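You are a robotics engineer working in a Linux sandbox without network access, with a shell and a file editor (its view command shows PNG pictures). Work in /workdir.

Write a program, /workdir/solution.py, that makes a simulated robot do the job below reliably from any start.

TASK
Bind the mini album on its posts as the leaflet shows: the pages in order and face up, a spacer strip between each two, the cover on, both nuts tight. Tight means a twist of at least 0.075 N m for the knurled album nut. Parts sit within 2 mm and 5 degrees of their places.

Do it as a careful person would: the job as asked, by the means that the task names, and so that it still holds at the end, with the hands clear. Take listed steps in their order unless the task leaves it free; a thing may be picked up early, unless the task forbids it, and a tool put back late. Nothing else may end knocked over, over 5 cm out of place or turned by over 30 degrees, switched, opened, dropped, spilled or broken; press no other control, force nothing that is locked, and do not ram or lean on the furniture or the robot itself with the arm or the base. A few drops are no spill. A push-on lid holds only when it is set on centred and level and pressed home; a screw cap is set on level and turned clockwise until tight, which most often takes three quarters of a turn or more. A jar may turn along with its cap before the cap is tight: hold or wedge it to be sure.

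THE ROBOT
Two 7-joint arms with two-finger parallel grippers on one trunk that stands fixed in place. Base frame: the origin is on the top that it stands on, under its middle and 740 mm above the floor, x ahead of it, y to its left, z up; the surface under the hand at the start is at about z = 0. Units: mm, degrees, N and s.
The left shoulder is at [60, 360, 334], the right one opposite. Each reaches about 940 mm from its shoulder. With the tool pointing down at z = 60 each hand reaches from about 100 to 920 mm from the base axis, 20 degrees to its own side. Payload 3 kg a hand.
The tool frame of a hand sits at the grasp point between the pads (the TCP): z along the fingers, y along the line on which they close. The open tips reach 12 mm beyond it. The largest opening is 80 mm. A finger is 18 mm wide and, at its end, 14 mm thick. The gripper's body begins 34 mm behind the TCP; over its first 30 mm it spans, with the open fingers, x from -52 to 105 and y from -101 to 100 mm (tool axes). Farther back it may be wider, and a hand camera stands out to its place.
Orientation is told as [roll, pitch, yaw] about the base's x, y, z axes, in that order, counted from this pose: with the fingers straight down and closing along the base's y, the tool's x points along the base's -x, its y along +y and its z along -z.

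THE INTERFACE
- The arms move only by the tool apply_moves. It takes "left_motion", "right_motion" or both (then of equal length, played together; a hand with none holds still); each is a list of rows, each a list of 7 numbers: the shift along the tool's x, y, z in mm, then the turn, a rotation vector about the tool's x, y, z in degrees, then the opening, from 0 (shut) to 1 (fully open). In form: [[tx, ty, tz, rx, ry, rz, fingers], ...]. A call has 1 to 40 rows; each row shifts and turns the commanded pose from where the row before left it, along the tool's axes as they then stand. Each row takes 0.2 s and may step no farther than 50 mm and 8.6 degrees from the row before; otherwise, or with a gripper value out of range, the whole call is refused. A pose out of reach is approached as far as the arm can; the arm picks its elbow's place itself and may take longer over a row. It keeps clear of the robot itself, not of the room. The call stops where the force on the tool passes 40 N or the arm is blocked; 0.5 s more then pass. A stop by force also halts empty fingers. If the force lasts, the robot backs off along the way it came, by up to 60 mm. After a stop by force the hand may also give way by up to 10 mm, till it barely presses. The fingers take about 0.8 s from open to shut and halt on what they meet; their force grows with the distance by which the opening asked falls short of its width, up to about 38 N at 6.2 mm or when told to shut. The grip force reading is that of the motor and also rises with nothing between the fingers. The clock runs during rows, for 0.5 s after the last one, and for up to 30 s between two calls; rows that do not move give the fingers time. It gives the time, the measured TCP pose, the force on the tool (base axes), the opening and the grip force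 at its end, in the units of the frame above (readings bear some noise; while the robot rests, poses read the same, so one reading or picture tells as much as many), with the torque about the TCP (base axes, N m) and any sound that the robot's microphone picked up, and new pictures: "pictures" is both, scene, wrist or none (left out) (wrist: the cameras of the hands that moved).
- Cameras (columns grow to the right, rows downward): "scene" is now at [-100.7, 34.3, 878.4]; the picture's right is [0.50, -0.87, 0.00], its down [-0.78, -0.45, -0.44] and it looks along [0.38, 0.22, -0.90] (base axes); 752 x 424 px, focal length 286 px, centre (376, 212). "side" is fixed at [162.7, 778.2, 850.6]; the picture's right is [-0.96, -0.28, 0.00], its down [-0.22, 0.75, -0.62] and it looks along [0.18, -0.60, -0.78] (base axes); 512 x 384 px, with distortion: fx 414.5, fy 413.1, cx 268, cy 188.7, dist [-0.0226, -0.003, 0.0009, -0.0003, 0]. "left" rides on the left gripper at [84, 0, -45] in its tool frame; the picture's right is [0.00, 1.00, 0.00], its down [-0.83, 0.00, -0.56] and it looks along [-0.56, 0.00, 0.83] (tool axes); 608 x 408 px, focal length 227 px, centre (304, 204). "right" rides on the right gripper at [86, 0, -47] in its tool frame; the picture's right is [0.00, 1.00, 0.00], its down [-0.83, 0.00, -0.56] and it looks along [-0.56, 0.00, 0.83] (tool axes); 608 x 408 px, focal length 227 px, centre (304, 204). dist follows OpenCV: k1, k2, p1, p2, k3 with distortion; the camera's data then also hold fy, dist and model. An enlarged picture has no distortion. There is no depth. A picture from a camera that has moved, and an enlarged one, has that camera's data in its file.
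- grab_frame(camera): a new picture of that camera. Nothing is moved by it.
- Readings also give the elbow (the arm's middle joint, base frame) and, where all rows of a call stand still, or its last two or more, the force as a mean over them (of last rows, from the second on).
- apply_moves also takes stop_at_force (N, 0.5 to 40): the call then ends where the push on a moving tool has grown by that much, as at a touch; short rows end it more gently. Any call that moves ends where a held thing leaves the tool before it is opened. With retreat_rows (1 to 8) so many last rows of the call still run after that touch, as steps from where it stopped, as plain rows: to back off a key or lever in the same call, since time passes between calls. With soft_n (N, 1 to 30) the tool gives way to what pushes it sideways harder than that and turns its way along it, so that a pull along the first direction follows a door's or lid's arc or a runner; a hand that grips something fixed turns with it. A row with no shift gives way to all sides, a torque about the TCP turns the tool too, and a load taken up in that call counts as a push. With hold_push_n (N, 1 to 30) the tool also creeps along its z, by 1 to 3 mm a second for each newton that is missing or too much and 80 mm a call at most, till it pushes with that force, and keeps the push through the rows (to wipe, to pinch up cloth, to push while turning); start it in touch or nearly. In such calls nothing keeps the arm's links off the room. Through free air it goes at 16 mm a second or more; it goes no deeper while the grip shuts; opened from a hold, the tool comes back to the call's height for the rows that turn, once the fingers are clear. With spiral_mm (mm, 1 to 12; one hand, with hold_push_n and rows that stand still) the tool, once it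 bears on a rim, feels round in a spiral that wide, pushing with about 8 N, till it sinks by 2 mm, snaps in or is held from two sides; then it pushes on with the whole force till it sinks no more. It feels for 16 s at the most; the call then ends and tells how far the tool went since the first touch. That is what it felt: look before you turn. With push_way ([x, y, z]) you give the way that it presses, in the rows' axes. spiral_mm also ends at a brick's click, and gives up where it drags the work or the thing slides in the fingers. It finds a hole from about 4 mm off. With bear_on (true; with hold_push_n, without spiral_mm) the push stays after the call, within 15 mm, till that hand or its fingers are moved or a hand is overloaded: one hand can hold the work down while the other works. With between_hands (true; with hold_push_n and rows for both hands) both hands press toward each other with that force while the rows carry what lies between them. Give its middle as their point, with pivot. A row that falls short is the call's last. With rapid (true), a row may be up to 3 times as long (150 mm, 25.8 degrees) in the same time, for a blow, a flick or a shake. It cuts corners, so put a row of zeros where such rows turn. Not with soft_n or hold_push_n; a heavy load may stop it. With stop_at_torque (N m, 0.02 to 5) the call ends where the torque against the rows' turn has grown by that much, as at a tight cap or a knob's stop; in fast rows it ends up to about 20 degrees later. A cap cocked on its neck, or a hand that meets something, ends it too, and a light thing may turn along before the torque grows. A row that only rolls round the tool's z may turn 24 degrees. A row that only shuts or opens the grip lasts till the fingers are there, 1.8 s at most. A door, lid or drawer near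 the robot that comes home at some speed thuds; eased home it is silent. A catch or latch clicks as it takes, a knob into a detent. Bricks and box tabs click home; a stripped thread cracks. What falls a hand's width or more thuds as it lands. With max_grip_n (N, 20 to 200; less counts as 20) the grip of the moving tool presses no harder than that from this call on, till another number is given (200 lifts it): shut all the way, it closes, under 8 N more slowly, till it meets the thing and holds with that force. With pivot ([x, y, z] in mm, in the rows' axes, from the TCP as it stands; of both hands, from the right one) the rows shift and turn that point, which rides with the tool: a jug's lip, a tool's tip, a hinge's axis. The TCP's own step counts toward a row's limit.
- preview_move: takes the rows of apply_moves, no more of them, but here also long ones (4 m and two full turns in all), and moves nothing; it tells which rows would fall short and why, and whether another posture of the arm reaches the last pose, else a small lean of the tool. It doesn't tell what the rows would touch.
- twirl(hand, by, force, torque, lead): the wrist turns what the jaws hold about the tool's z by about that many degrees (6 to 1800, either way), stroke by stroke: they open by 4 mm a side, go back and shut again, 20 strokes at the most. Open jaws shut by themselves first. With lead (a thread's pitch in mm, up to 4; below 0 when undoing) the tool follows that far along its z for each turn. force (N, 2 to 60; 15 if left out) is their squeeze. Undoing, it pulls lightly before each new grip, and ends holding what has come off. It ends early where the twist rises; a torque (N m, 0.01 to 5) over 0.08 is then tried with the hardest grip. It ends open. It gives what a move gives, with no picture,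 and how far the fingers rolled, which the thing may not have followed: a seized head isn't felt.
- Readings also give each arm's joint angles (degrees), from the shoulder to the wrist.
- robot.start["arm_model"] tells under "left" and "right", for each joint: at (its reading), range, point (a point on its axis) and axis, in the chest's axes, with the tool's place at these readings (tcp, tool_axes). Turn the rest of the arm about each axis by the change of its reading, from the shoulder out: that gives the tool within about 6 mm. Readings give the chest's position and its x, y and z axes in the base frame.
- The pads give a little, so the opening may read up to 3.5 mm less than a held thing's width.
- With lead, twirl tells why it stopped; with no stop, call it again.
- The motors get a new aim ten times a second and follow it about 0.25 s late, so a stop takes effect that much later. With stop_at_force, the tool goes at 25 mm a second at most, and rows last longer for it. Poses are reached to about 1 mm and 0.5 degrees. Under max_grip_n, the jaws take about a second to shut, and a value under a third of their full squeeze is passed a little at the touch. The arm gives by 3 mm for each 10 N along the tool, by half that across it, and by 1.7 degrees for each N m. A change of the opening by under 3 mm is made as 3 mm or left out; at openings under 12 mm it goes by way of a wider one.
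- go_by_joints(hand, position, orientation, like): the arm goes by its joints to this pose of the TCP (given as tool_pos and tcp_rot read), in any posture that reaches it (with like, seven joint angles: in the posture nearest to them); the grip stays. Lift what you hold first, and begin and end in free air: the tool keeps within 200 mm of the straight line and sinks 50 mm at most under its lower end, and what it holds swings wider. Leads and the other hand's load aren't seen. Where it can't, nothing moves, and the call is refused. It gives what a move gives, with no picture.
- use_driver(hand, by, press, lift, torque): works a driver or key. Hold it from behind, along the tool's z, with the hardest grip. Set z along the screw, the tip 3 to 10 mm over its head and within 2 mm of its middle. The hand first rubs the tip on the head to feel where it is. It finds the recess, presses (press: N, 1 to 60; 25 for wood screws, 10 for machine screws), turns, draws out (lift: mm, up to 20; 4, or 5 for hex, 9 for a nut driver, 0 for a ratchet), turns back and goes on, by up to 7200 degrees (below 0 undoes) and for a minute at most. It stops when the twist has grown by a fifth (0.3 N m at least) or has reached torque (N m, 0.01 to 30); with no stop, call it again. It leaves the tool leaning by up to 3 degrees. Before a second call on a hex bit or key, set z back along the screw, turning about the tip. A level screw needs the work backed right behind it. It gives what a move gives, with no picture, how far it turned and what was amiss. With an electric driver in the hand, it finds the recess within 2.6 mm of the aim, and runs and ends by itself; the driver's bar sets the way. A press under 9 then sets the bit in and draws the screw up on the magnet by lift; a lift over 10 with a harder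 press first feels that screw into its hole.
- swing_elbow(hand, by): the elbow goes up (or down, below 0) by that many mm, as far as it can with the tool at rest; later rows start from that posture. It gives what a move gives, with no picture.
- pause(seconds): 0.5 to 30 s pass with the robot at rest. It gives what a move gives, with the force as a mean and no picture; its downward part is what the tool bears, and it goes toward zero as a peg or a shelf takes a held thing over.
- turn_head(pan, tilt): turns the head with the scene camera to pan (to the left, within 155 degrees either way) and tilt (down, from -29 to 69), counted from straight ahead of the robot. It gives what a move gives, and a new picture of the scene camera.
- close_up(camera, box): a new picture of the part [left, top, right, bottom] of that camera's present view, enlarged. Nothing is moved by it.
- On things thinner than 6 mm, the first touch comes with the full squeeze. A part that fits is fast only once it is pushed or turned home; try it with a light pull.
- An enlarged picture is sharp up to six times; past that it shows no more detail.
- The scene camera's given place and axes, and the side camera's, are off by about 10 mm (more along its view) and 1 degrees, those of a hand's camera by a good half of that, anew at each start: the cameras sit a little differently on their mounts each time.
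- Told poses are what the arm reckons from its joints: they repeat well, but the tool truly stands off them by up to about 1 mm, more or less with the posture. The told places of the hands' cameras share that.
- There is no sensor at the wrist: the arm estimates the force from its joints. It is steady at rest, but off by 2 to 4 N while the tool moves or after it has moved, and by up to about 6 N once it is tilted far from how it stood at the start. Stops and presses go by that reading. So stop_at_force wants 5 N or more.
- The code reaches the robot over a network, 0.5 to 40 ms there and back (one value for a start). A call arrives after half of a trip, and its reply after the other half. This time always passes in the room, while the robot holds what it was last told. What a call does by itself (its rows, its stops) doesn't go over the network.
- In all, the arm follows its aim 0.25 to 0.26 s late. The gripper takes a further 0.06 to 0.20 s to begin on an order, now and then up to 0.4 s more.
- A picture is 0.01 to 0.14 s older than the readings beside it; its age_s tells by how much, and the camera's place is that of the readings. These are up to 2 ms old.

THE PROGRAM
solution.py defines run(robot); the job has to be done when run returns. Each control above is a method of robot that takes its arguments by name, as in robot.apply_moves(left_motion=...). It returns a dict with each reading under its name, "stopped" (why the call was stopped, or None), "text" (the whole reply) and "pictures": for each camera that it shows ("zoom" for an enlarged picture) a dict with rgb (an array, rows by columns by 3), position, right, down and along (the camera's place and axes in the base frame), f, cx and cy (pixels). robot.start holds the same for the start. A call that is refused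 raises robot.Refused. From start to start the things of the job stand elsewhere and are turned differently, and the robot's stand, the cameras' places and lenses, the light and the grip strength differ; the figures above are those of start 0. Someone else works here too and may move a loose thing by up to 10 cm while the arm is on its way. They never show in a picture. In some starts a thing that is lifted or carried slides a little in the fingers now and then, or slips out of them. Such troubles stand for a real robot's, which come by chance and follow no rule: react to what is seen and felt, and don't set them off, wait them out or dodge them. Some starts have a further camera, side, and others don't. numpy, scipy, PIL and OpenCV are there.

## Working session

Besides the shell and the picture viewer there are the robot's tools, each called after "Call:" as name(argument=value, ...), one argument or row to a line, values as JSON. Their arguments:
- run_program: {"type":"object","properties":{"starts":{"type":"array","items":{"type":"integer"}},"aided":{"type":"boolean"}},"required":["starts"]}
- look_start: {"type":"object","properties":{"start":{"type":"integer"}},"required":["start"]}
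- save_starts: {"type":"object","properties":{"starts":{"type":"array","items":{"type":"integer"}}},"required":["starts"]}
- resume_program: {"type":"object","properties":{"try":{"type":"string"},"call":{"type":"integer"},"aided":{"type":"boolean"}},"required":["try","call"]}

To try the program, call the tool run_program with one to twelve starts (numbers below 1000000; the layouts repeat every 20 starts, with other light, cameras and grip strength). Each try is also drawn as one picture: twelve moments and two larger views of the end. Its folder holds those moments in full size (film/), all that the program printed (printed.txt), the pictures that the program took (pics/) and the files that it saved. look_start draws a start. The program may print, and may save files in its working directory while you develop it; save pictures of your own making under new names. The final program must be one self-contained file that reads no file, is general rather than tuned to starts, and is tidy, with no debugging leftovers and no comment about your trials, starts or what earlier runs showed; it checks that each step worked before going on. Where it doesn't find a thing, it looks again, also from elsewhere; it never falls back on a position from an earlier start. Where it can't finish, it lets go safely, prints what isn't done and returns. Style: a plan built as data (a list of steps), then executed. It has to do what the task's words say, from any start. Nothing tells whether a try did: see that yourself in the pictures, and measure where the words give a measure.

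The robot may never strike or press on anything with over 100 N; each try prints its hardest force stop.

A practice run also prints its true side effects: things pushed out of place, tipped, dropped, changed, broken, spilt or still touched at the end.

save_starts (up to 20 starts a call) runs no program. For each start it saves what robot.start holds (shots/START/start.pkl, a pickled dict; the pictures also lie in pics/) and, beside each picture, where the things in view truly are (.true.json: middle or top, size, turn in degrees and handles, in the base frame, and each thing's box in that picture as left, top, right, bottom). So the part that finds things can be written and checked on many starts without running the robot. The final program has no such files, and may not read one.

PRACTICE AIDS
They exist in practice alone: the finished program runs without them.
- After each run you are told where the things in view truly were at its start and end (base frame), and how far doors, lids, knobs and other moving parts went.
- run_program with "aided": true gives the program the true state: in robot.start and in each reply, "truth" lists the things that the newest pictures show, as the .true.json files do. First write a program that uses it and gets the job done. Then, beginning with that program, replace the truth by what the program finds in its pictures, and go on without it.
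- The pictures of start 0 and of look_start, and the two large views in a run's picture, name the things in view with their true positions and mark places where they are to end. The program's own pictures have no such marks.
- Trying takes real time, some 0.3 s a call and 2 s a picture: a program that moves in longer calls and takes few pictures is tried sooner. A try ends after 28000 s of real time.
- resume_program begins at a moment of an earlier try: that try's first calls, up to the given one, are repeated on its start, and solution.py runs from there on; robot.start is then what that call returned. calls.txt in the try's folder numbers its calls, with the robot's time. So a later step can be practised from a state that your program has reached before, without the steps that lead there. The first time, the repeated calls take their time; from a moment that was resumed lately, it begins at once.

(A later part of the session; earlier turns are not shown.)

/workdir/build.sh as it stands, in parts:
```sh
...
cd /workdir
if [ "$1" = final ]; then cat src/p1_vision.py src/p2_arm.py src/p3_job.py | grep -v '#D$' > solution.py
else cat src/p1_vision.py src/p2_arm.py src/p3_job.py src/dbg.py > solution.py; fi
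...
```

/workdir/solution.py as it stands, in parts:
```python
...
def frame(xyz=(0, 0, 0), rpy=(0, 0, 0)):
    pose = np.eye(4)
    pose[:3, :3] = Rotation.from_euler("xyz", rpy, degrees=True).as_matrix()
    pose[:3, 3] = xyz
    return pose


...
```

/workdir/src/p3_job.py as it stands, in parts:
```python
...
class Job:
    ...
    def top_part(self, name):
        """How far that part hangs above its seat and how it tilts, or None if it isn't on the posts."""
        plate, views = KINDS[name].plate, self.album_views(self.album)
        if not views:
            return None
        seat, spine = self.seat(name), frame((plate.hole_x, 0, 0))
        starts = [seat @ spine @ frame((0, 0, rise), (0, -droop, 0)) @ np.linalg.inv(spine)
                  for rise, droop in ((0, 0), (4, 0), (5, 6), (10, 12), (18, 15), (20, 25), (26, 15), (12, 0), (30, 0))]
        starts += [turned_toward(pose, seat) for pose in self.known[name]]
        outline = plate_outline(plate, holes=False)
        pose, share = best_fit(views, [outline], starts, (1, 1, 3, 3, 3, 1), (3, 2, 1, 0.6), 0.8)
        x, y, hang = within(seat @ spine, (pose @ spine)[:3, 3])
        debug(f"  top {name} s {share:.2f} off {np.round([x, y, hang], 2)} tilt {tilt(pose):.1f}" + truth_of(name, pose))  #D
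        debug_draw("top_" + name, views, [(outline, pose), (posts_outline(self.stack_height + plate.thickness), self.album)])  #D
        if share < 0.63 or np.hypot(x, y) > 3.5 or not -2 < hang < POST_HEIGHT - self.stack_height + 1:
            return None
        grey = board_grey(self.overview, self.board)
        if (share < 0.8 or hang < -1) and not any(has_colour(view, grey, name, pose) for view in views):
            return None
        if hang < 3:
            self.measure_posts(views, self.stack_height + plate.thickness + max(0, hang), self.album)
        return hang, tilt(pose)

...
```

Call:
resume_program(
  try="067_start44014",
  call=134,
  aided=true,
)

```text
start 44014: the program ran to its end; ended at 264 s after 80 calls; force stops 0; side effects: none; picture: runs/070_start44014/film.png
truly, at the start (base frame, mm): blue album page middle [340.0, -20.0, 18.0], turned -90.0 degrees; spacer strip middle [335.0, 465.0, 16.0], turned 0.0 degrees; pink album page middle [255.0, 360.0, 18.0], turned -90.0 degrees; spacer strip middle [335.0, -125.0, 16.0], turned 0.0 degrees; green album page middle [425.0, 360.0, 18.0], turned -90.0 degrees; spacer strip middle [335.0, 515.0, 16.0], turned 0.0 degrees; yellow album page middle [255.0, -20.0, 18.0], turned -90.0 degrees; spacer strip middle [335.0, -175.0, 16.0], turned 0.0 degrees; purple album page middle [340.0, 360.0, 16.0], turned -90.0 degrees; rose-print album cover middle [425.0, -20.0, 16.0], turned -90.0 degrees; knurled album nut middle [380.0, 210.0, 12.0], turned -90.0 degrees; knurled album nut middle [394.0, 129.0, 12.0], turned 46.0 degrees; mini album leaflet middle [614.0, 174.0, 133.0], turned -92.0 degrees; keepsake lid middle [590.0, -450.0, 19.0], turned -90.0 degrees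; keepsake box middle [345.0, -450.0, 24.0], turned -90.0 degrees; grey craft board middle [350.0, 170.0, 7.0], turned -90.0 degrees
truly, at the end (base frame, mm): blue album page middle [280.0, 171.0, 15.0], turned -90.0 degrees; spacer strip middle [335.0, 465.0, 16.0], turned 0.0 degrees; pink album page middle [255.0, 360.0, 18.0], turned -90.0 degrees; spacer strip middle [335.0, -125.0, 16.0], turned 0.0 degrees; green album page middle [425.0, 360.0, 18.0], turned -90.0 degrees; spacer strip middle [335.0, 515.0, 16.0], turned 0.0 degrees; yellow album page middle [255.0, -20.0, 18.0], turned -90.0 degrees; spacer strip middle [335.0, -175.0, 16.0], turned 0.0 degrees; purple album page middle [340.0, 360.0, 16.0], turned -90.0 degrees; rose-print album cover middle [425.0, -20.0, 16.0], turned -90.0 degrees; knurled album nut middle [380.0, 210.0, 12.0], turned -90.0 degrees; knurled album nut middle [394.0, 129.0, 12.0], turned 46.0 degrees; keepsake box middle [345.0, -450.0, 24.0], turned -90.0 degrees; napkin middle [549.0, 785.0, 25.0], its own corners [[579.0, 877.0, 2.0], [527.0, 819.0, 10.0], [568.0, 668.0, 0.0], [619.0, 694.0, 48.0]], 18% lying open; keepsake lid middle [590.0, -450.0, 19.0], turned -90.0 degrees
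  Trying again: the blue slipped out of the fingers
Stopped: TEST OK
Not done: put on page 1; put on spacer 1; put on page 2; put on spacer 2; put on page 3; put on spacer 3; put on page 4; put on spacer 4; put on page 5; put on the cover; screw the first nut tight; screw the second nut tight; make sure the first nut is still tight; clear the hands
```

```bash
cd /workdir && grep -v "^    view\|drawn" runs/068_start43001/log.txt | cut -c1-220 | head -70; ls runs/068_start43001 | head -40
```

```text
Step 7: put on page 1   [6s]
  t 215 211
  LOST blue at [278.8 169.3 66.7] h-0.0 t0.0 t 215.4
  fell to ?  TRUE [286.0, 169.0, 36.0] y-90.0 t61 z[11.0, 62.0]
    stopped right [297.2 169.7 71.5] h90.0 t0.1 w 0.0: stopped in row 5 (right hand): the force on the tool changed by as much as was asked; the commanded pose now l
  pull blue from [297.3 169.3 66.7] h-0.0 t0.0 by [-20.   0.   0.] hand [297.2 169.7 71.5] h90.0 t0.1 right
  pulled hand [277.2 169.4 74.9] h90.0 t0.1 F [1.6, -0.4, 6.0]
  fell to ?  TRUE [283.0, 169.0, 36.0] y-90.0 t60 z[11.0, 61.0]
  top blue s 0.59 off [-0.35  0.17 -1.75] tilt 1.1  TRUE [283.0, 169.0, 36.0] y-90.0 t60 z[11.0, 61.0]
  Trying again: the blue slipped out of the fingers   [46s]
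  seen blue: 
    by joints right [329.9 -620.0 299.4] h-44.7 t0.1 [-44.0, -28.6, 0.0, 152.3, 0.0, 56.1, 0.8] None
  seen blue: 
    by joints left [328.9 620.1 300.0] h45.0 t0.0 [-43.5, -28.6, -0.4, 152.2, -0.2, 56.4, 1.1] None
    by joints right [409.9 110.3 280.1] h45.2 t0.1 [55.9, 9.4, -2.7, 114.5, 0.6, 56.0, 7.7] None
  seen blue: 
  seen blue: 
  seen blue: 
    by joints right [329.3 -619.9 299.7] h-45.2 t0.1 [-44.0, -28.6, 0.1, 152.2, -0.1, 56.4, 1.3] None
  seen blue: 
  seen blue: 
    by joints left [330.8 619.2 299.9] h45.0 t0.2 [-45.0, -28.4, 1.2, 152.0, 0.7, 56.6, 0.7] None
    by joints right [409.6 109.9 280.2] h45.1 t0.2 [55.1, 9.3, -1.8, 114.5, 0.1, 56.1, 8.3] None
  seen blue: [279.9 166.5 28.7] h-180.0 t15.8
    by joints right [330.0 -620.2 299.8] h-44.9 t0.1 [-43.7, -28.4, -0.2, 152.1, -0.1, 56.4, 1.1] None
  choice ('left', False, 0.0, 6.0, 0.0, -90.0, 0.0) [-45.0, -28.4, 1.2, 152.0, 0.7, 56.6, 0.7]
  Trying again: the blue is not where it was   [120s]
    by joints left [410.4 -109.8 280.1] h-45.2 t0.3 [54.8, 9.4, -1.6, 114.5, 0.6, 56.1, 7.6] None
    by joints left [329.7 620.1 300.3] h44.9 t0.1 [-43.8, -28.7, -0.1, 152.3, -0.2, 56.2, 1.1] None
    by joints right [409.8 110.6 280.3] h45.0 t0.3 [55.5, 9.5, -2.2, 114.2, 0.2, 56.5, 8.2] None
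  again 2 s 0.69 moved [-0.3  0.5 -0.1  0.   0.   0. ]
  seen blue: 
    by joints right [329.7 -619.9 299.4] h-45.0 t0.1 [-44.0, -28.5, 0.1, 152.2, 0.0, 56.4, 1.0] None
  seen blue: 
    by joints left [330.3 619.9 300.2] h44.9 t0.2 [-43.6, -28.7, -0.3, 152.3, -0.1, 56.2, 1.1] None
    by joints right [410.1 110.3 280.1] h44.9 t0.2 [53.9, 9.5, -0.6, 114.3, 0.4, 56.3, 8.1] None
  seen blue: 
  seen blue: 
  seen blue: 
    by joints right [329.7 -619.9 299.8] h-44.8 t0.2 [-43.7, -28.5, -0.2, 152.1, -0.2, 56.6, 1.0] None
  seen blue: 
  seen blue: 
    by joints left [329.8 620.5 300.5] h45.2 t0.2 [-44.2, -28.7, 0.2, 152.3, 0.2, 56.1, 1.1] None
    by joints right [409.5 110.5 279.7] h44.9 t0.3 [55.1, 9.6, -1.7, 114.2, 0.1, 56.4, 8.4] None
  seen blue: [279.5 166.4 28.7] h-179.9 t16.4
    by joints right [329.5 -620.3 300.3] h-45.1 t0.3 [-43.7, -28.6, -0.4, 152.2, 0.1, 56.4, 1.0] None
  choice ('left', False, 0.0, 6.0, 0.0, -90.0, 0.0) [-44.2, -28.7, 0.2, 152.3, 0.2, 56.1, 1.1]
  Trying again: the blue is not where it was   [208s]
    by joints left [409.7 -109.9 280.0] h-45.0 t0.2 [54.6, 9.2, -1.3, 114.7, 0.3, 55.8, 8.1] None
    by joints left [330.0 620.8 300.5] h45.0 t0.1 [-43.8, -28.5, -0.2, 152.1, -0.1, 56.4, 1.1] None
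    by joints right [409.2 110.7 279.3] h45.0 t0.0 [54.2, 9.5, -0.9, 114.4, 0.2, 56.1, 8.3] None
  again 2 s 0.67 moved [-0.3  0.4 -0.   0.   0.   0. ]
  seen blue: 
    by joints right [329.4 -620.0 300.1] h-44.8 t0.1 [-43.9, -28.7, -0.1, 152.3, 0.0, 56.3, 0.8] None
  seen blue: 
    by joints left [328.8 620.9 300.0] h45.0 t0.4 [-43.7, -28.8, -0.4, 152.4, -0.1, 56.1, 0.9] None
    by joints right [409.7 110.7 280.0] h44.9 t0.1 [53.8, 9.5, -0.4, 114.3, -0.1, 56.2, 8.5] None
  seen blue: 
  seen blue: 
  seen blue: 
    by joints right [329.3 -620.0 299.7] h-44.9 t0.1 [-43.9, -28.7, -0.1, 152.4, -0.1, 56.2, 1.1] None
  seen blue: 
  seen blue: 
    by joints left [329.1 620.6 300.1] h45.2 t0.0 [-44.7, -28.6, 0.6, 152.3, 0.4, 56.3, 0.8] None
    by joints right [410.0 110.4 279.8] h44.9 t0.1 [55.3, 9.5, -2.0, 114.3, 0.3, 56.3, 8.3] None
  seen blue: [278.8 165.5 31.1] h179.8 t14.6
    by joints right [329.8 -620.4 299.9] h-44.9 t0.2 [-43.8, -28.5, -0.2, 152.1, 0.0, 56.5, 0.9] None
  choice ('left', False, 0.0, 6.0, 0.0, -90.0, 0.0) [-44.7, -28.6, 0.6, 152.3, 0.4, 56.3, 0.8]
  Trying again: the blue is not where it was   [295s]
    by joints left [410.2 -109.7 280.1] h-45.2 t0.1 [53.8, 9.4, -0.5, 114.4, 0.2, 56.3, 8.0] None
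calls.txt
ck07.pkl
d000_lost_blue.jpg
d001_lost_blue.jpg
d002_top_blue.jpg
film
film.png
log.txt
pics
printed.txt
pv.txt
solution.py
views.pkl
```

```bash
cd /workdir && grep -v "^    view\|drawn" runs/069_start44003/log.txt | cut -c1-200 | head -50; echo ------; grep -v "^    view\|drawn" runs/070_start44014/log.txt | cut -c1-200 | head -40
```

```text
Step 7: put on page 1   [110s]
  t 206 201
  LOST blue at [277.2 169.3 65.6] h-0.1 t0.0 t 205.7
  fell to ?  TRUE [277.0, 170.0, 34.0] y-90.0 t51 z[11.0, 57.0]
    stopped right [295.5 169.5 26.2] h90.0 t0.0 w 0.0: stopped in row 21 (right hand): the force on the tool changed by as much as was asked; the commanded pose now 
  pull blue from [295.7 169.3 65.6] h-0.1 t0.0 by [-20.   0.   0.] hand [295.5 169.5 26.2] h90.0 t0.0 right
  pulled hand [277.4 169.8 26.2] h90.0 t0.3 F [5.2, -0.7, 7.4]
  fell to [252.3 170.3 14.4] h-0.0 t2.3  TRUE [252.0, 171.0, 15.0] y-90.0 t3 z[9.0, 20.0]
  top blue s 1.00 off [-28.49   1.1    0.56] tilt 3.2  TRUE [252.0, 171.0, 15.0] y-90.0 t3 z[9.0, 20.0]
  Trying again: the blue slipped out of the fingers   [146s]
  choice ('right', True, 0.0, 7.5, 0.0, 90.0, 0.0) [57.3, 28.7, 5.6, 117.5, -4.8, 33.8, -23.8]
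  look blue [252.2 170.4 14.4] h-0.1 t3.5  TRUE [252.0, 171.0, 15.0] y-90.0 t3 z[9.0, 20.0]
    by joints right [329.5 -620.4 299.6] h-45.0 t0.0 [-44.2, -28.5, 0.1, 152.2, 0.1, 56.3, 0.9] None
  choice ('left', False, 0.0, 11.0, 0.0, 0.0, 1.0) [-44.0, -28.6, 0.0, 152.2, 0.2, 56.4, 1.0]
  look blue [250.0 170.6 13.5] h-0.2 t3.6  TRUE [252.0, 171.0, 15.0] y-90.0 t3 z[9.0, 20.0]
  close blue [250.1 170.6 13.5] h-0.1 t3.4 s 0.80  TRUE [252.0, 171.0, 15.0] y-90.0 t3 z[9.0, 20.0]
    stopped left [243.7 170.4 25.9] h0.3 t3.4 w 52.1: stopped in row 5 (left hand): the force on the tool changed by as much as was asked; the commanded pose now li
  grip overlap 3.3 width 26.2 hand [243.8 170.4 25.9] h0.3 t3.5
  held blue s 0.82 change [ 0.4  -0.74 -0.24  0.19 -0.01  0.02] at [341.0 -20.3 42.4] h-0.0 t0.3  TRUE [342.0, -20.0, 44.0] y-90.0 t0 z[40.0, 48.0]
    stopped left [334.7 -18.1 29.1] h0.4 t0.2 w 26.2: stopped in row 7 (left hand): the force on the tool changed by as much as was asked; the commanded pose now li
    by joints left [410.3 -109.8 280.5] h-44.9 t0.0 [55.5, 9.4, -2.3, 114.4, 0.4, 56.2, 8.1] None
    by joints left [329.8 620.3 299.9] h44.8 t0.1 [-43.7, -28.5, -0.2, 152.2, -0.1, 56.4, 0.8] None
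    by joints right [409.9 110.6 279.6] h44.9 t0.3 [55.5, 9.6, -2.1, 114.2, 0.2, 56.4, 8.4] None
  choice ('right', True, 0.0, 7.5, 0.0, 90.0, 0.0) [55.5, 9.6, -2.1, 114.2, 0.2, 56.4, 8.4]
  look blue [342.4 -19.3 17.7] h-0.0 t0.1  TRUE [342.0, -18.0, 18.0] y-90.0 t0 z[14.0, 21.0]
  choice ('right', True, 0.0, 7.5, 0.0, 90.0, 0.0) [48.5, 12.0, 1.9, 148.5, -0.7, 19.2, -39.1]
  close blue [342.4 -19.2 17.3] h-0.0 t0.1 s 0.93  TRUE [342.0, -18.0, 18.0] y-90.0 t0 z[14.0, 21.0]
  grip overlap 4.4 width 52.9 hand [342.0 -19.4 24.9] h90.1 t0.2
  held blue s 0.84 change [ 0.07  0.22 -0.06 -0.03 -0.1  -0.07] at [281.8 169.8 65.0] h0.0 t0.0  TRUE [281.0, 170.0, 66.0] y-90.0 t0 z[62.0, 69.0]
  gap 4 off [-0.01  0.24  0.05  0.    0.03  0.02]
  gap 1.5 off [ 0.69 -0.36  0.34  0.   -0.07  0.02]
  gap -2 off [-0.72  0.04 -0.35  0.1  -0.07  0.02]
  gap -5 off [ 0.59 -0.26  0.64  0.    0.03  0.12]
  held blue s 0.86 change [ 0.    0.31  0.32  0.03 -0.12  0.06] at [280.9 168.9 52.1] h-0.0 t0.1  TRUE [281.0, 169.0, 52.0] y-90.0 t0 z[49.0, 56.0]
  engaged [[0.2, -40.3, 37.7], [0.3, 39.7, 37.7]] F [0.1, 1.1, 0.2]
    stopped right [280.8 168.4 23.3] h90.1 t0.2 w 52.9: stopped in row 14 (right hand): the force on the tool changed by as much as was asked; the commanded pose now 
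  lowered gap 1.3 F [-0.7, -0.3, -0.7]
  top blue s 0.97 off [ 0.49 -0.34 -0.32] tilt 0.2  TRUE [281.0, 170.0, 15.0] y-90.0 t0 z[11.0, 18.0]
  posts [299.5 169.4 11.4] h0.0 t0.0 s 0.83  TRUE [280.0, 170.0, 30.0] y-90.0 t0 z[6.0, 53.0]
Stopped: TEST OK   [224s]
Not done: put on page 1; put on spacer 1; put on page 2; put on spacer 2; put on page 3; put on spacer 3; put on page 4; put on spacer 4; put on page 5; put on the cover; screw the first nut tight; sc
    by joints right [329.9 -620.0 299.6] h-45.1 t0.1 [-43.9, -28.5, 0.0, 152.2, 0.0, 56.4, 1.2] None
------
Step 7: put on page 1   [87s]
  t 194 190
  LOST blue at [281.6 169.9 65.5] h-0.2 t0.0 t 193.9
  fell to ?  TRUE [279.0, 171.0, 35.0] y-92.0 t56 z[11.0, 60.0]
    stopped right [300.1 170.2 58.0] h89.9 t0.1 w 0.0: stopped in row 10 (right hand): the force on the tool changed by as much as was asked; the commanded pose now 
  pull blue from [300.1 169.8 65.5] h-0.2 t0.0 by [-20.   0.   0.] hand [300.1 170.2 58.0] h89.9 t0.1 right
  pulled hand [281.2 170.8 30.3] h89.9 t0.2 F [5.2, 0.5, 4.8]
  fell to [267.5 171.4 14.8] h-0.2 t1.5  TRUE [267.0, 172.0, 15.0] y-90.0 t0 z[11.0, 18.0]
  top blue s 0.83 off [-12.72   1.96  -0.33] tilt 0.4  TRUE [267.0, 172.0, 15.0] y-90.0 t0 z[11.0, 18.0]
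  Trying again: the blue slipped out of the fingers   [113s]
  choice ('right', True, 0.0, 7.5, 0.0, 90.0, 0.0) [56.8, 28.8, 6.1, 117.2, -5.1, 34.4, -23.6]
  look blue [267.5 172.0 14.2] h-0.1 t1.9  TRUE [267.0, 172.0, 15.0] y-90.0 t0 z[11.0, 18.0]
  choice ('right', True, 0.0, 7.5, 0.0, 90.0, 0.0) [61.5, 26.8, 6.9, 122.7, -6.6, 30.7, -16.4]
  close blue [267.3 171.4 14.1] h-0.1 t0.5 s 0.96  TRUE [267.0, 172.0, 15.0] y-90.0 t0 z[11.0, 18.0]
  grip overlap 2.3 width 53.0 hand [266.7 171.0 23.8] h89.8 t0.3
  held blue s 0.94 change [ 0.5  -0.18  0.03  0.05  0.21  0.08] at [279.8 169.7 66.3] h0.4 t0.4  TRUE [280.0, 171.0, 67.0] y-90.0 t0 z[63.0, 71.0]
  gap 4 off [-0.25 -0.19  0.03  0.19  0.35  0.49]
  gap 1.5 off [-0.05  0.81  0.02 -0.41 -0.05 -0.01]
  gap -2 off [-0.55 -0.49  0.13  0.09 -0.15 -0.01]
  gap -5 off [ 0.85  0.21  0.32  0.09 -0.15 -0.01]
  held blue s 0.89 change [-0.03 -0.04  0.62 -0.22 -0.08 -0.01] at [279.8 168.6 52.5] h-0.0 t0.2  TRUE [280.0, 170.0, 53.0] y-90.0 t0 z[49.0, 57.0]
  engaged [[-0.2, -40.9, 38.4], [-0.2, 39.1, 38.3]] F [0.5, 2.9, -1.6]
    stopped right [280.3 169.6 23.7] h89.9 t0.3 w 53.0: stopped in row 14 (right hand): the force on the tool changed by as much as was asked; the commanded pose now 
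  lowered gap -0.2 F [1.4, 0.7, -0.9]
  top blue s 0.97 off [ 0.43  0.53 -0.23] tilt 0.4  TRUE [280.0, 171.0, 15.0] y-90.0 t0 z[11.0, 18.0]
  posts [298.6 169.9 11.2] h-0.1 t0.0 s 0.85  TRUE [280.0, 171.0, 30.0] y-90.0 t0 z[6.0, 53.0]
Stopped: TEST OK   [142s]
Not done: put on page 1; put on spacer 1; put on page 2; put on spacer 2; put on page 3; put on spacer 3; put on page 4; put on spacer 4; put on page 5; put on the cover; screw the first nut tight; sc
    by joints right [329.9 -620.1 299.7] h-44.9 t0.1 [-43.7, -28.6, -0.2, 152.3, -0.2, 56.2, 1.1] None
```

View /workdir/runs/068_start43001/d002_top_blue.jpg

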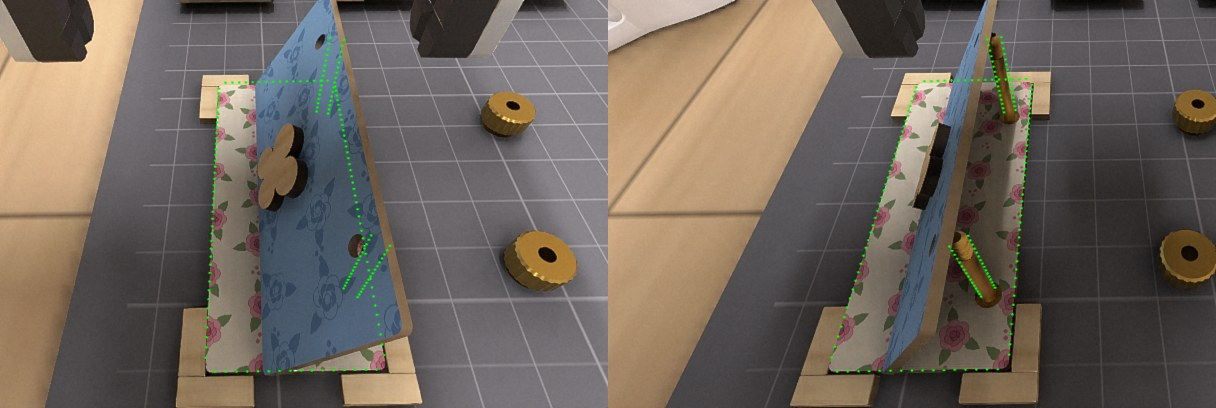

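Call:
resume_program(
  try="067_start44007",
  call=617,
  aided=true,
)

```text
start 44007: the program ran to its end; ended at 736 s after 81 calls; force stops 0; side effects: none; picture: runs/071_start44007/film.png
truly, at the start (base frame, mm): blue album page middle [340.0, -20.0, 18.0], turned -90.0 degrees; spacer strip middle [335.0, 465.0, 16.0], turned 0.0 degrees; pink album page middle [255.0, 360.0, 18.0], turned -90.0 degrees; spacer strip middle [335.0, -125.0, 16.0], turned 0.0 degrees; green album page middle [425.0, 360.0, 18.0], turned -90.0 degrees; spacer strip middle [335.0, 515.0, 16.0], turned 0.0 degrees; yellow album page middle [255.0, -20.0, 18.0], turned -90.0 degrees; spacer strip middle [335.0, -175.0, 16.0], turned 0.0 degrees; purple album page middle [340.0, 360.0, 16.0], turned -90.0 degrees; rose-print album cover middle [425.0, -20.0, 16.0], turned -90.0 degrees; knurled album nut middle [380.0, 210.0, 12.0], turned -90.0 degrees; knurled album nut middle [379.0, 140.0, 12.0], turned -105.0 degrees; mini album leaflet middle [613.0, 170.0, 133.0], turned -90.0 degrees; keepsake lid middle [590.0, -450.0, 19.0], turned -90.0 degrees; grey craft board middle [350.0, 170.0, 7.0], turned -90.0 degrees; album back with posts middle [280.0, 170.0, 30.0], turned -90.0 degrees
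truly, at the end (base frame, mm): blue album page middle [279.0, 171.0, 15.0], turned -90.0 degrees; spacer strip middle [298.0, 172.0, 16.0], turned 90.0 degrees; pink album page middle [279.0, 172.0, 22.0], turned -90.0 degrees; spacer strip middle [335.0, -124.0, 16.0], turned 0.0 degrees; green album page middle [425.0, 361.0, 18.0], turned -90.0 degrees; spacer strip middle [298.0, 171.0, 23.0], turned 90.0 degrees; yellow album page middle [255.0, -19.0, 18.0], turned -90.0 degrees; spacer strip middle [335.0, -174.0, 16.0], turned 0.0 degrees; purple album page middle [340.0, 361.0, 16.0], turned -90.0 degrees; rose-print album cover middle [425.0, -19.0, 16.0], turned -90.0 degrees; knurled album nut middle [380.0, 211.0, 12.0], turned -90.0 degrees; knurled album nut middle [379.0, 141.0, 12.0], turned -105.0 degrees; keepsake box middle [345.0, -450.0, 24.0], turned -90.0 degrees; napkin middle [549.0, 785.0, 25.0], its own corners [[579.0, 877.0, 2.0], [527.0, 819.0, 10.0], [568.0, 668.0, 0.0], [619.0, 694.0, 48.0]], 18% lying open; keepsake lid middle [590.0, -450.0, 19.0], turned -90.0 degrees
  Trying again: the spacer slipped out of the fingers
Stopped: TEST OK
Not done: put on spacer 2; put on page 3; put on spacer 3; put on page 4; put on spacer 4; put on page 5; put on the cover; screw the first nut tight; screw the second nut tight; make sure the first nut is still tight; clear the hands
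```

Call:
resume_program(
  try="067_start44010",
  call=970,
  aided=true,
)

```text
start 44010: the program ran to its end; ended at 1282 s after 129 calls; force stops 0; side effects: none; picture: runs/072_start44010/film.png
truly, at the start (base frame, mm): blue album page middle [340.0, -20.0, 18.0], turned -90.0 degrees; spacer strip middle [335.0, 465.0, 16.0], turned 0.0 degrees; pink album page middle [255.0, 360.0, 18.0], turned -90.0 degrees; spacer strip middle [335.0, -125.0, 16.0], turned 0.0 degrees; green album page middle [425.0, 360.0, 18.0], turned -90.0 degrees; spacer strip middle [335.0, 515.0, 16.0], turned 0.0 degrees; yellow album page middle [255.0, -20.0, 18.0], turned -90.0 degrees; spacer strip middle [335.0, -175.0, 16.0], turned 0.0 degrees; purple album page middle [340.0, 360.0, 16.0], turned -90.0 degrees; rose-print album cover middle [425.0, -20.0, 16.0], turned -90.0 degrees; knurled album nut middle [398.0, 204.0, 12.0], turned 132.0 degrees; knurled album nut middle [380.0, 130.0, 12.0], turned -90.0 degrees; mini album leaflet middle [620.0, 170.0, 133.0], turned -90.0 degrees; keepsake lid middle [590.0, -450.0, 19.0], turned -90.0 degrees; grey craft board middle [350.0, 170.0, 7.0], turned -90.0 degrees; keepsake box middle [345.0, -450.0, 24.0], turned -90.0 degrees
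truly, at the end (base frame, mm): blue album page middle [280.0, 171.0, 15.0], turned -90.0 degrees; spacer strip middle [299.0, 170.0, 23.0], turned 90.0 degrees; pink album page middle [280.0, 171.0, 22.0], turned -90.0 degrees; spacer strip middle [299.0, 171.0, 30.0], turned 90.0 degrees; green album page middle [281.0, 171.0, 29.0], turned -90.0 degrees; spacer strip middle [298.0, 171.0, 16.0], turned 90.0 degrees; yellow album page middle [280.0, 171.0, 36.0], turned -90.0 degrees; spacer strip middle [299.0, 171.0, 37.0], turned 90.0 degrees; purple album page middle [340.0, 360.0, 16.0], turned -90.0 degrees; rose-print album cover middle [425.0, -20.0, 16.0], turned -90.0 degrees; knurled album nut middle [398.0, 204.0, 12.0], turned 132.0 degrees; knurled album nut middle [380.0, 130.0, 12.0], turned -90.0 degrees; keepsake box middle [345.0, -450.0, 24.0], turned -90.0 degrees; napkin middle [549.0, 785.0, 25.0], its own corners [[580.0, 877.0, 2.0], [527.0, 819.0, 10.0], [568.0, 668.0, 0.0], [619.0, 694.0, 48.0]], 18% lying open; keepsake lid middle [590.0, -450.0, 19.0], turned -90.0 degrees
  Trying again: the spacer slipped out of the fingers
Stopped: TEST OK
Not done: put on spacer 4; put on page 5; put on the cover; screw the first nut tight; screw the second nut tight; make sure the first nut is still tight; clear the hands
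```

```bash
cd /workdir && python3 - <<'E'
import re
p='src/p3_job.py'; s=open(p).read()
old='''        starts = [seat @ spine @ frame((0, 0, rise), (0, -droop, 0)) @ np.linalg.inv(spine)
                  for rise, droop in ((0, 0), (4, 0), (5, 6), (10, 12), (18, 15), (20, 25), (26, 15), (12, 0), (30, 0))]
'''
new='''        hangs = (0, 0), (4, 0), (5, 6), (10, 12), (18, 15), (20, 25), (26, 15), (12, 0), (30, 0)
        starts = [seat @ spine @ frame((0, 0, rise), (0, -droop, 0)) @ np.linalg.inv(spine) for rise, droop in hangs]
'''
assert old in s
open(p,'w').write(s.replace(old,new))
E
./build.sh final && awk 'length>120{print FILENAME": "FNR": "length}' solution.py; grep -n "debug\|QUICK\|HOVER\|truth\|pickle\|open(\|sys\.\|#D" solution.py; python3 -m pyflakes solution.py 2>&1 | head; cp solution.py dev/final_073.py; rm -rf src_073; cp -r src src_073; sed -n 1,140p solution.py
```

```text
1862 solution.py
python3.13: No module named pyflakes
"""Bind the mini album: pages in the leaflet's order, spacers between, cover on, nuts tight.

The right hand threads every part; the left hand brings over what lies beyond the right
one's reach. Everything is located with the hand cameras, by fitting the parts' edges.
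Poses are 4 x 4 matrices in the base frame; units are mm, degrees and N.
"""
from collections import namedtuple
from contextlib import suppress
from itertools import product

import cv2
import numpy as np
from scipy.ndimage import gaussian_filter1d
from scipy.optimize import least_squares
from scipy.spatial.transform import Rotation

# ----------------------------------------------------------------------------- the kit

# A flat part's frame lies in the middle of its top face, x toward its holes, y along it.
Plate = namedtuple("Plate", "half_width thickness hole_x")
PAGE = Plate(27.0, 3.0, 18.5)
COVER = Plate(27.0, 4.0, 18.5)
SPACER = Plate(8.5, 4.0, 0.0)
HALF_LENGTH, BACK_THICKNESS = 62.5, 5.0
HOLE_Y, HOLE_RADIUS = 40.0, 2.9
POST_HEIGHT, POST_RADIUS = 43.0, 2.5
TRINKET_HEIGHT, TRINKET_RADIUS, TRINKET_X = 4.0, 14.0, -24.0
RISER_HEIGHT = 8.0
NUT_HEIGHT, NUT_RADIUS, NUT_FACE_RADIUS, NUT_BORE_RADIUS = 12.0, 9.5, 8.7, 2.85
COLLAR_HEIGHT, COLLAR_RADIUS = 3.6, 7.5
THREAD_PITCH = 0.8

# Hue and range of colour strength, both against the grey of the craft board.
Kind = namedtuple("Kind", "plate hue strength")
KINDS = {
    "blue": Kind(PAGE, 198, (0.12, 1.2)),
    "pink": Kind(PAGE, 349, (0.22, 1.2)),
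    "green": Kind(PAGE, 100, (0.15, 1.2)),
    "yellow": Kind(PAGE, 55, (0.40, 1.6)),
    "purple": Kind(PAGE, 272, (0.12, 1.2)),
    "cover": Kind(COVER, 35, (0.0, 0.30)),
    "spacer": Kind(SPACER, 35, (0.30, 1.2)),
    "nut": Kind(None, 42, (0.45, 2.5)),
}
PAGE_COLOURS = [name for name, kind in KINDS.items() if kind.plate is PAGE]
TRINKET_PAGES = ["blue", "pink", "green", "yellow"]

# ---------------------------------------------------------------------------- geometry

POINTING_DOWN = np.diag([-1.0, 1.0, -1.0, 1.0])


def frame(xyz=(0, 0, 0), rpy=(0, 0, 0)):
    pose = np.eye(4)
    pose[:3, :3] = Rotation.from_euler("xyz", rpy, degrees=True).as_matrix()
    pose[:3, 3] = xyz
    return pose


def tool_frame(xyz, rpy):
    return frame(xyz, rpy) @ POINTING_DOWN


def nudged(pose, step):
    """The pose after a shift and a rotation vector in its own axes."""
    change = frame(step[:3])
    change[:3, :3] = Rotation.from_rotvec(step[3:], degrees=True).as_matrix()
    return pose @ change


def step_between(start, end):
    change = np.linalg.inv(start) @ end
    return np.r_[change[:3, 3], Rotation.from_matrix(change[:3, :3]).as_rotvec(degrees=True)]


def near(first, second, mm, degrees=180):
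    step = step_between(first, second)
    return np.linalg.norm(step[:3]) <= mm and np.linalg.norm(step[3:]) <= degrees


def raised(pose, by):
    return frame((0, 0, by)) @ pose


def placed(pose, points):
    return np.asarray(points, float) @ pose[:3, :3].T + pose[:3, 3]


def within(pose, points):
    return (np.asarray(points, float) - pose[:3, 3]) @ pose[:3, :3]


def wrapped(angle):
    return (angle + 180) % 360 - 180


def heading(pose):
    return np.degrees(np.arctan2(-pose[0, 1], pose[1, 1]))


def tilt(pose):
    return np.degrees(np.arccos(min(1.0, abs(pose[2, 2]))))


def levelled(pose):
    return frame(pose[:3, 3], (0, 0, heading(pose)))


def grid(xs, ys, z=0.0):
    return np.stack(np.broadcast_arrays(np.asarray(xs, float)[:, None], np.asarray(ys, float), z), -1)


def corners(xs, ys, zs):
    return np.array(list(product(xs, ys, zs)), float)


# ---------------------------------------------------------------------------- outlines
# An outline maps the camera's place, in the part's frame, to a list of edges.
# An edge is an array of points, each with its tangent.

def line(start, end, count):
    start, end = np.array(start, float), np.array(end, float)
    along = (end - start) / np.linalg.norm(end - start)
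    return np.c_[np.linspace(start, end, count), np.tile(along, (count, 1))]


def circle(centre, radius, count):
    angle = np.linspace(0, 2 * np.pi, count, endpoint=False)
    cos, sin, zero = np.cos(angle), np.sin(angle), np.zeros(count)
    return np.c_[np.add(centre, radius * np.c_[cos, sin, zero]), -sin, cos, zero]


def flanks(eye, centre, radius, low, high, count):
    """The two lines that bound an upright cylinder as seen from the eye."""
    toward = eye[:2] - centre
    distance = max(np.linalg.norm(toward), 1.01 * radius)
    bearing, spread = np.arctan2(toward[1], toward[0]), np.arccos(radius / distance)
    feet = [centre + radius * np.array([np.cos(a), np.sin(a)]) for a in (bearing - spread, bearing + spread)]
    return [line([*foot, low], [*foot, high], count) for foot in feet]
```

```bash
cd /workdir && ls runs | sed 's/.*_start//' | sort -n | uniq | tr '\n' ' '
```

```text
0 1 2 3 4 5 6 7 8 9 10 11 12 17 18 19 22 23 25 26 28 33 34 35 37 38 39 57 59 79 100 101 102 104 106 108 110 113 116 117 118 119 120 121 122 123 125 126 127 128 137 139 140 141 142 143 144 145 146 147 148 149 150 151 152 153 154 155 156 157 158 159 166 168 177 186 4160 5161 6162 7163 8164 9165 10167 11169 12178 13179 14188 15206 20010 21011 22012 23013 24014 25015 26016 27017 28000 29003 30005 31007 40001 40002 40004 40006 40008 40009 40013 40018 41000 41003 41005 41006 41007 41011 41012 41014 41015 41017 41018 41019 42001 42002 42004 42008 42009 42013 42016 43001 43002 43004 43006 43008 43011 43013 43017 43019 44000 44003 44005 44007 44009 44010 44012 44014 44015 44018 50000 50001 50002 50003 50004 50005 50006 50007 50008 50009 50010 50016 
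```

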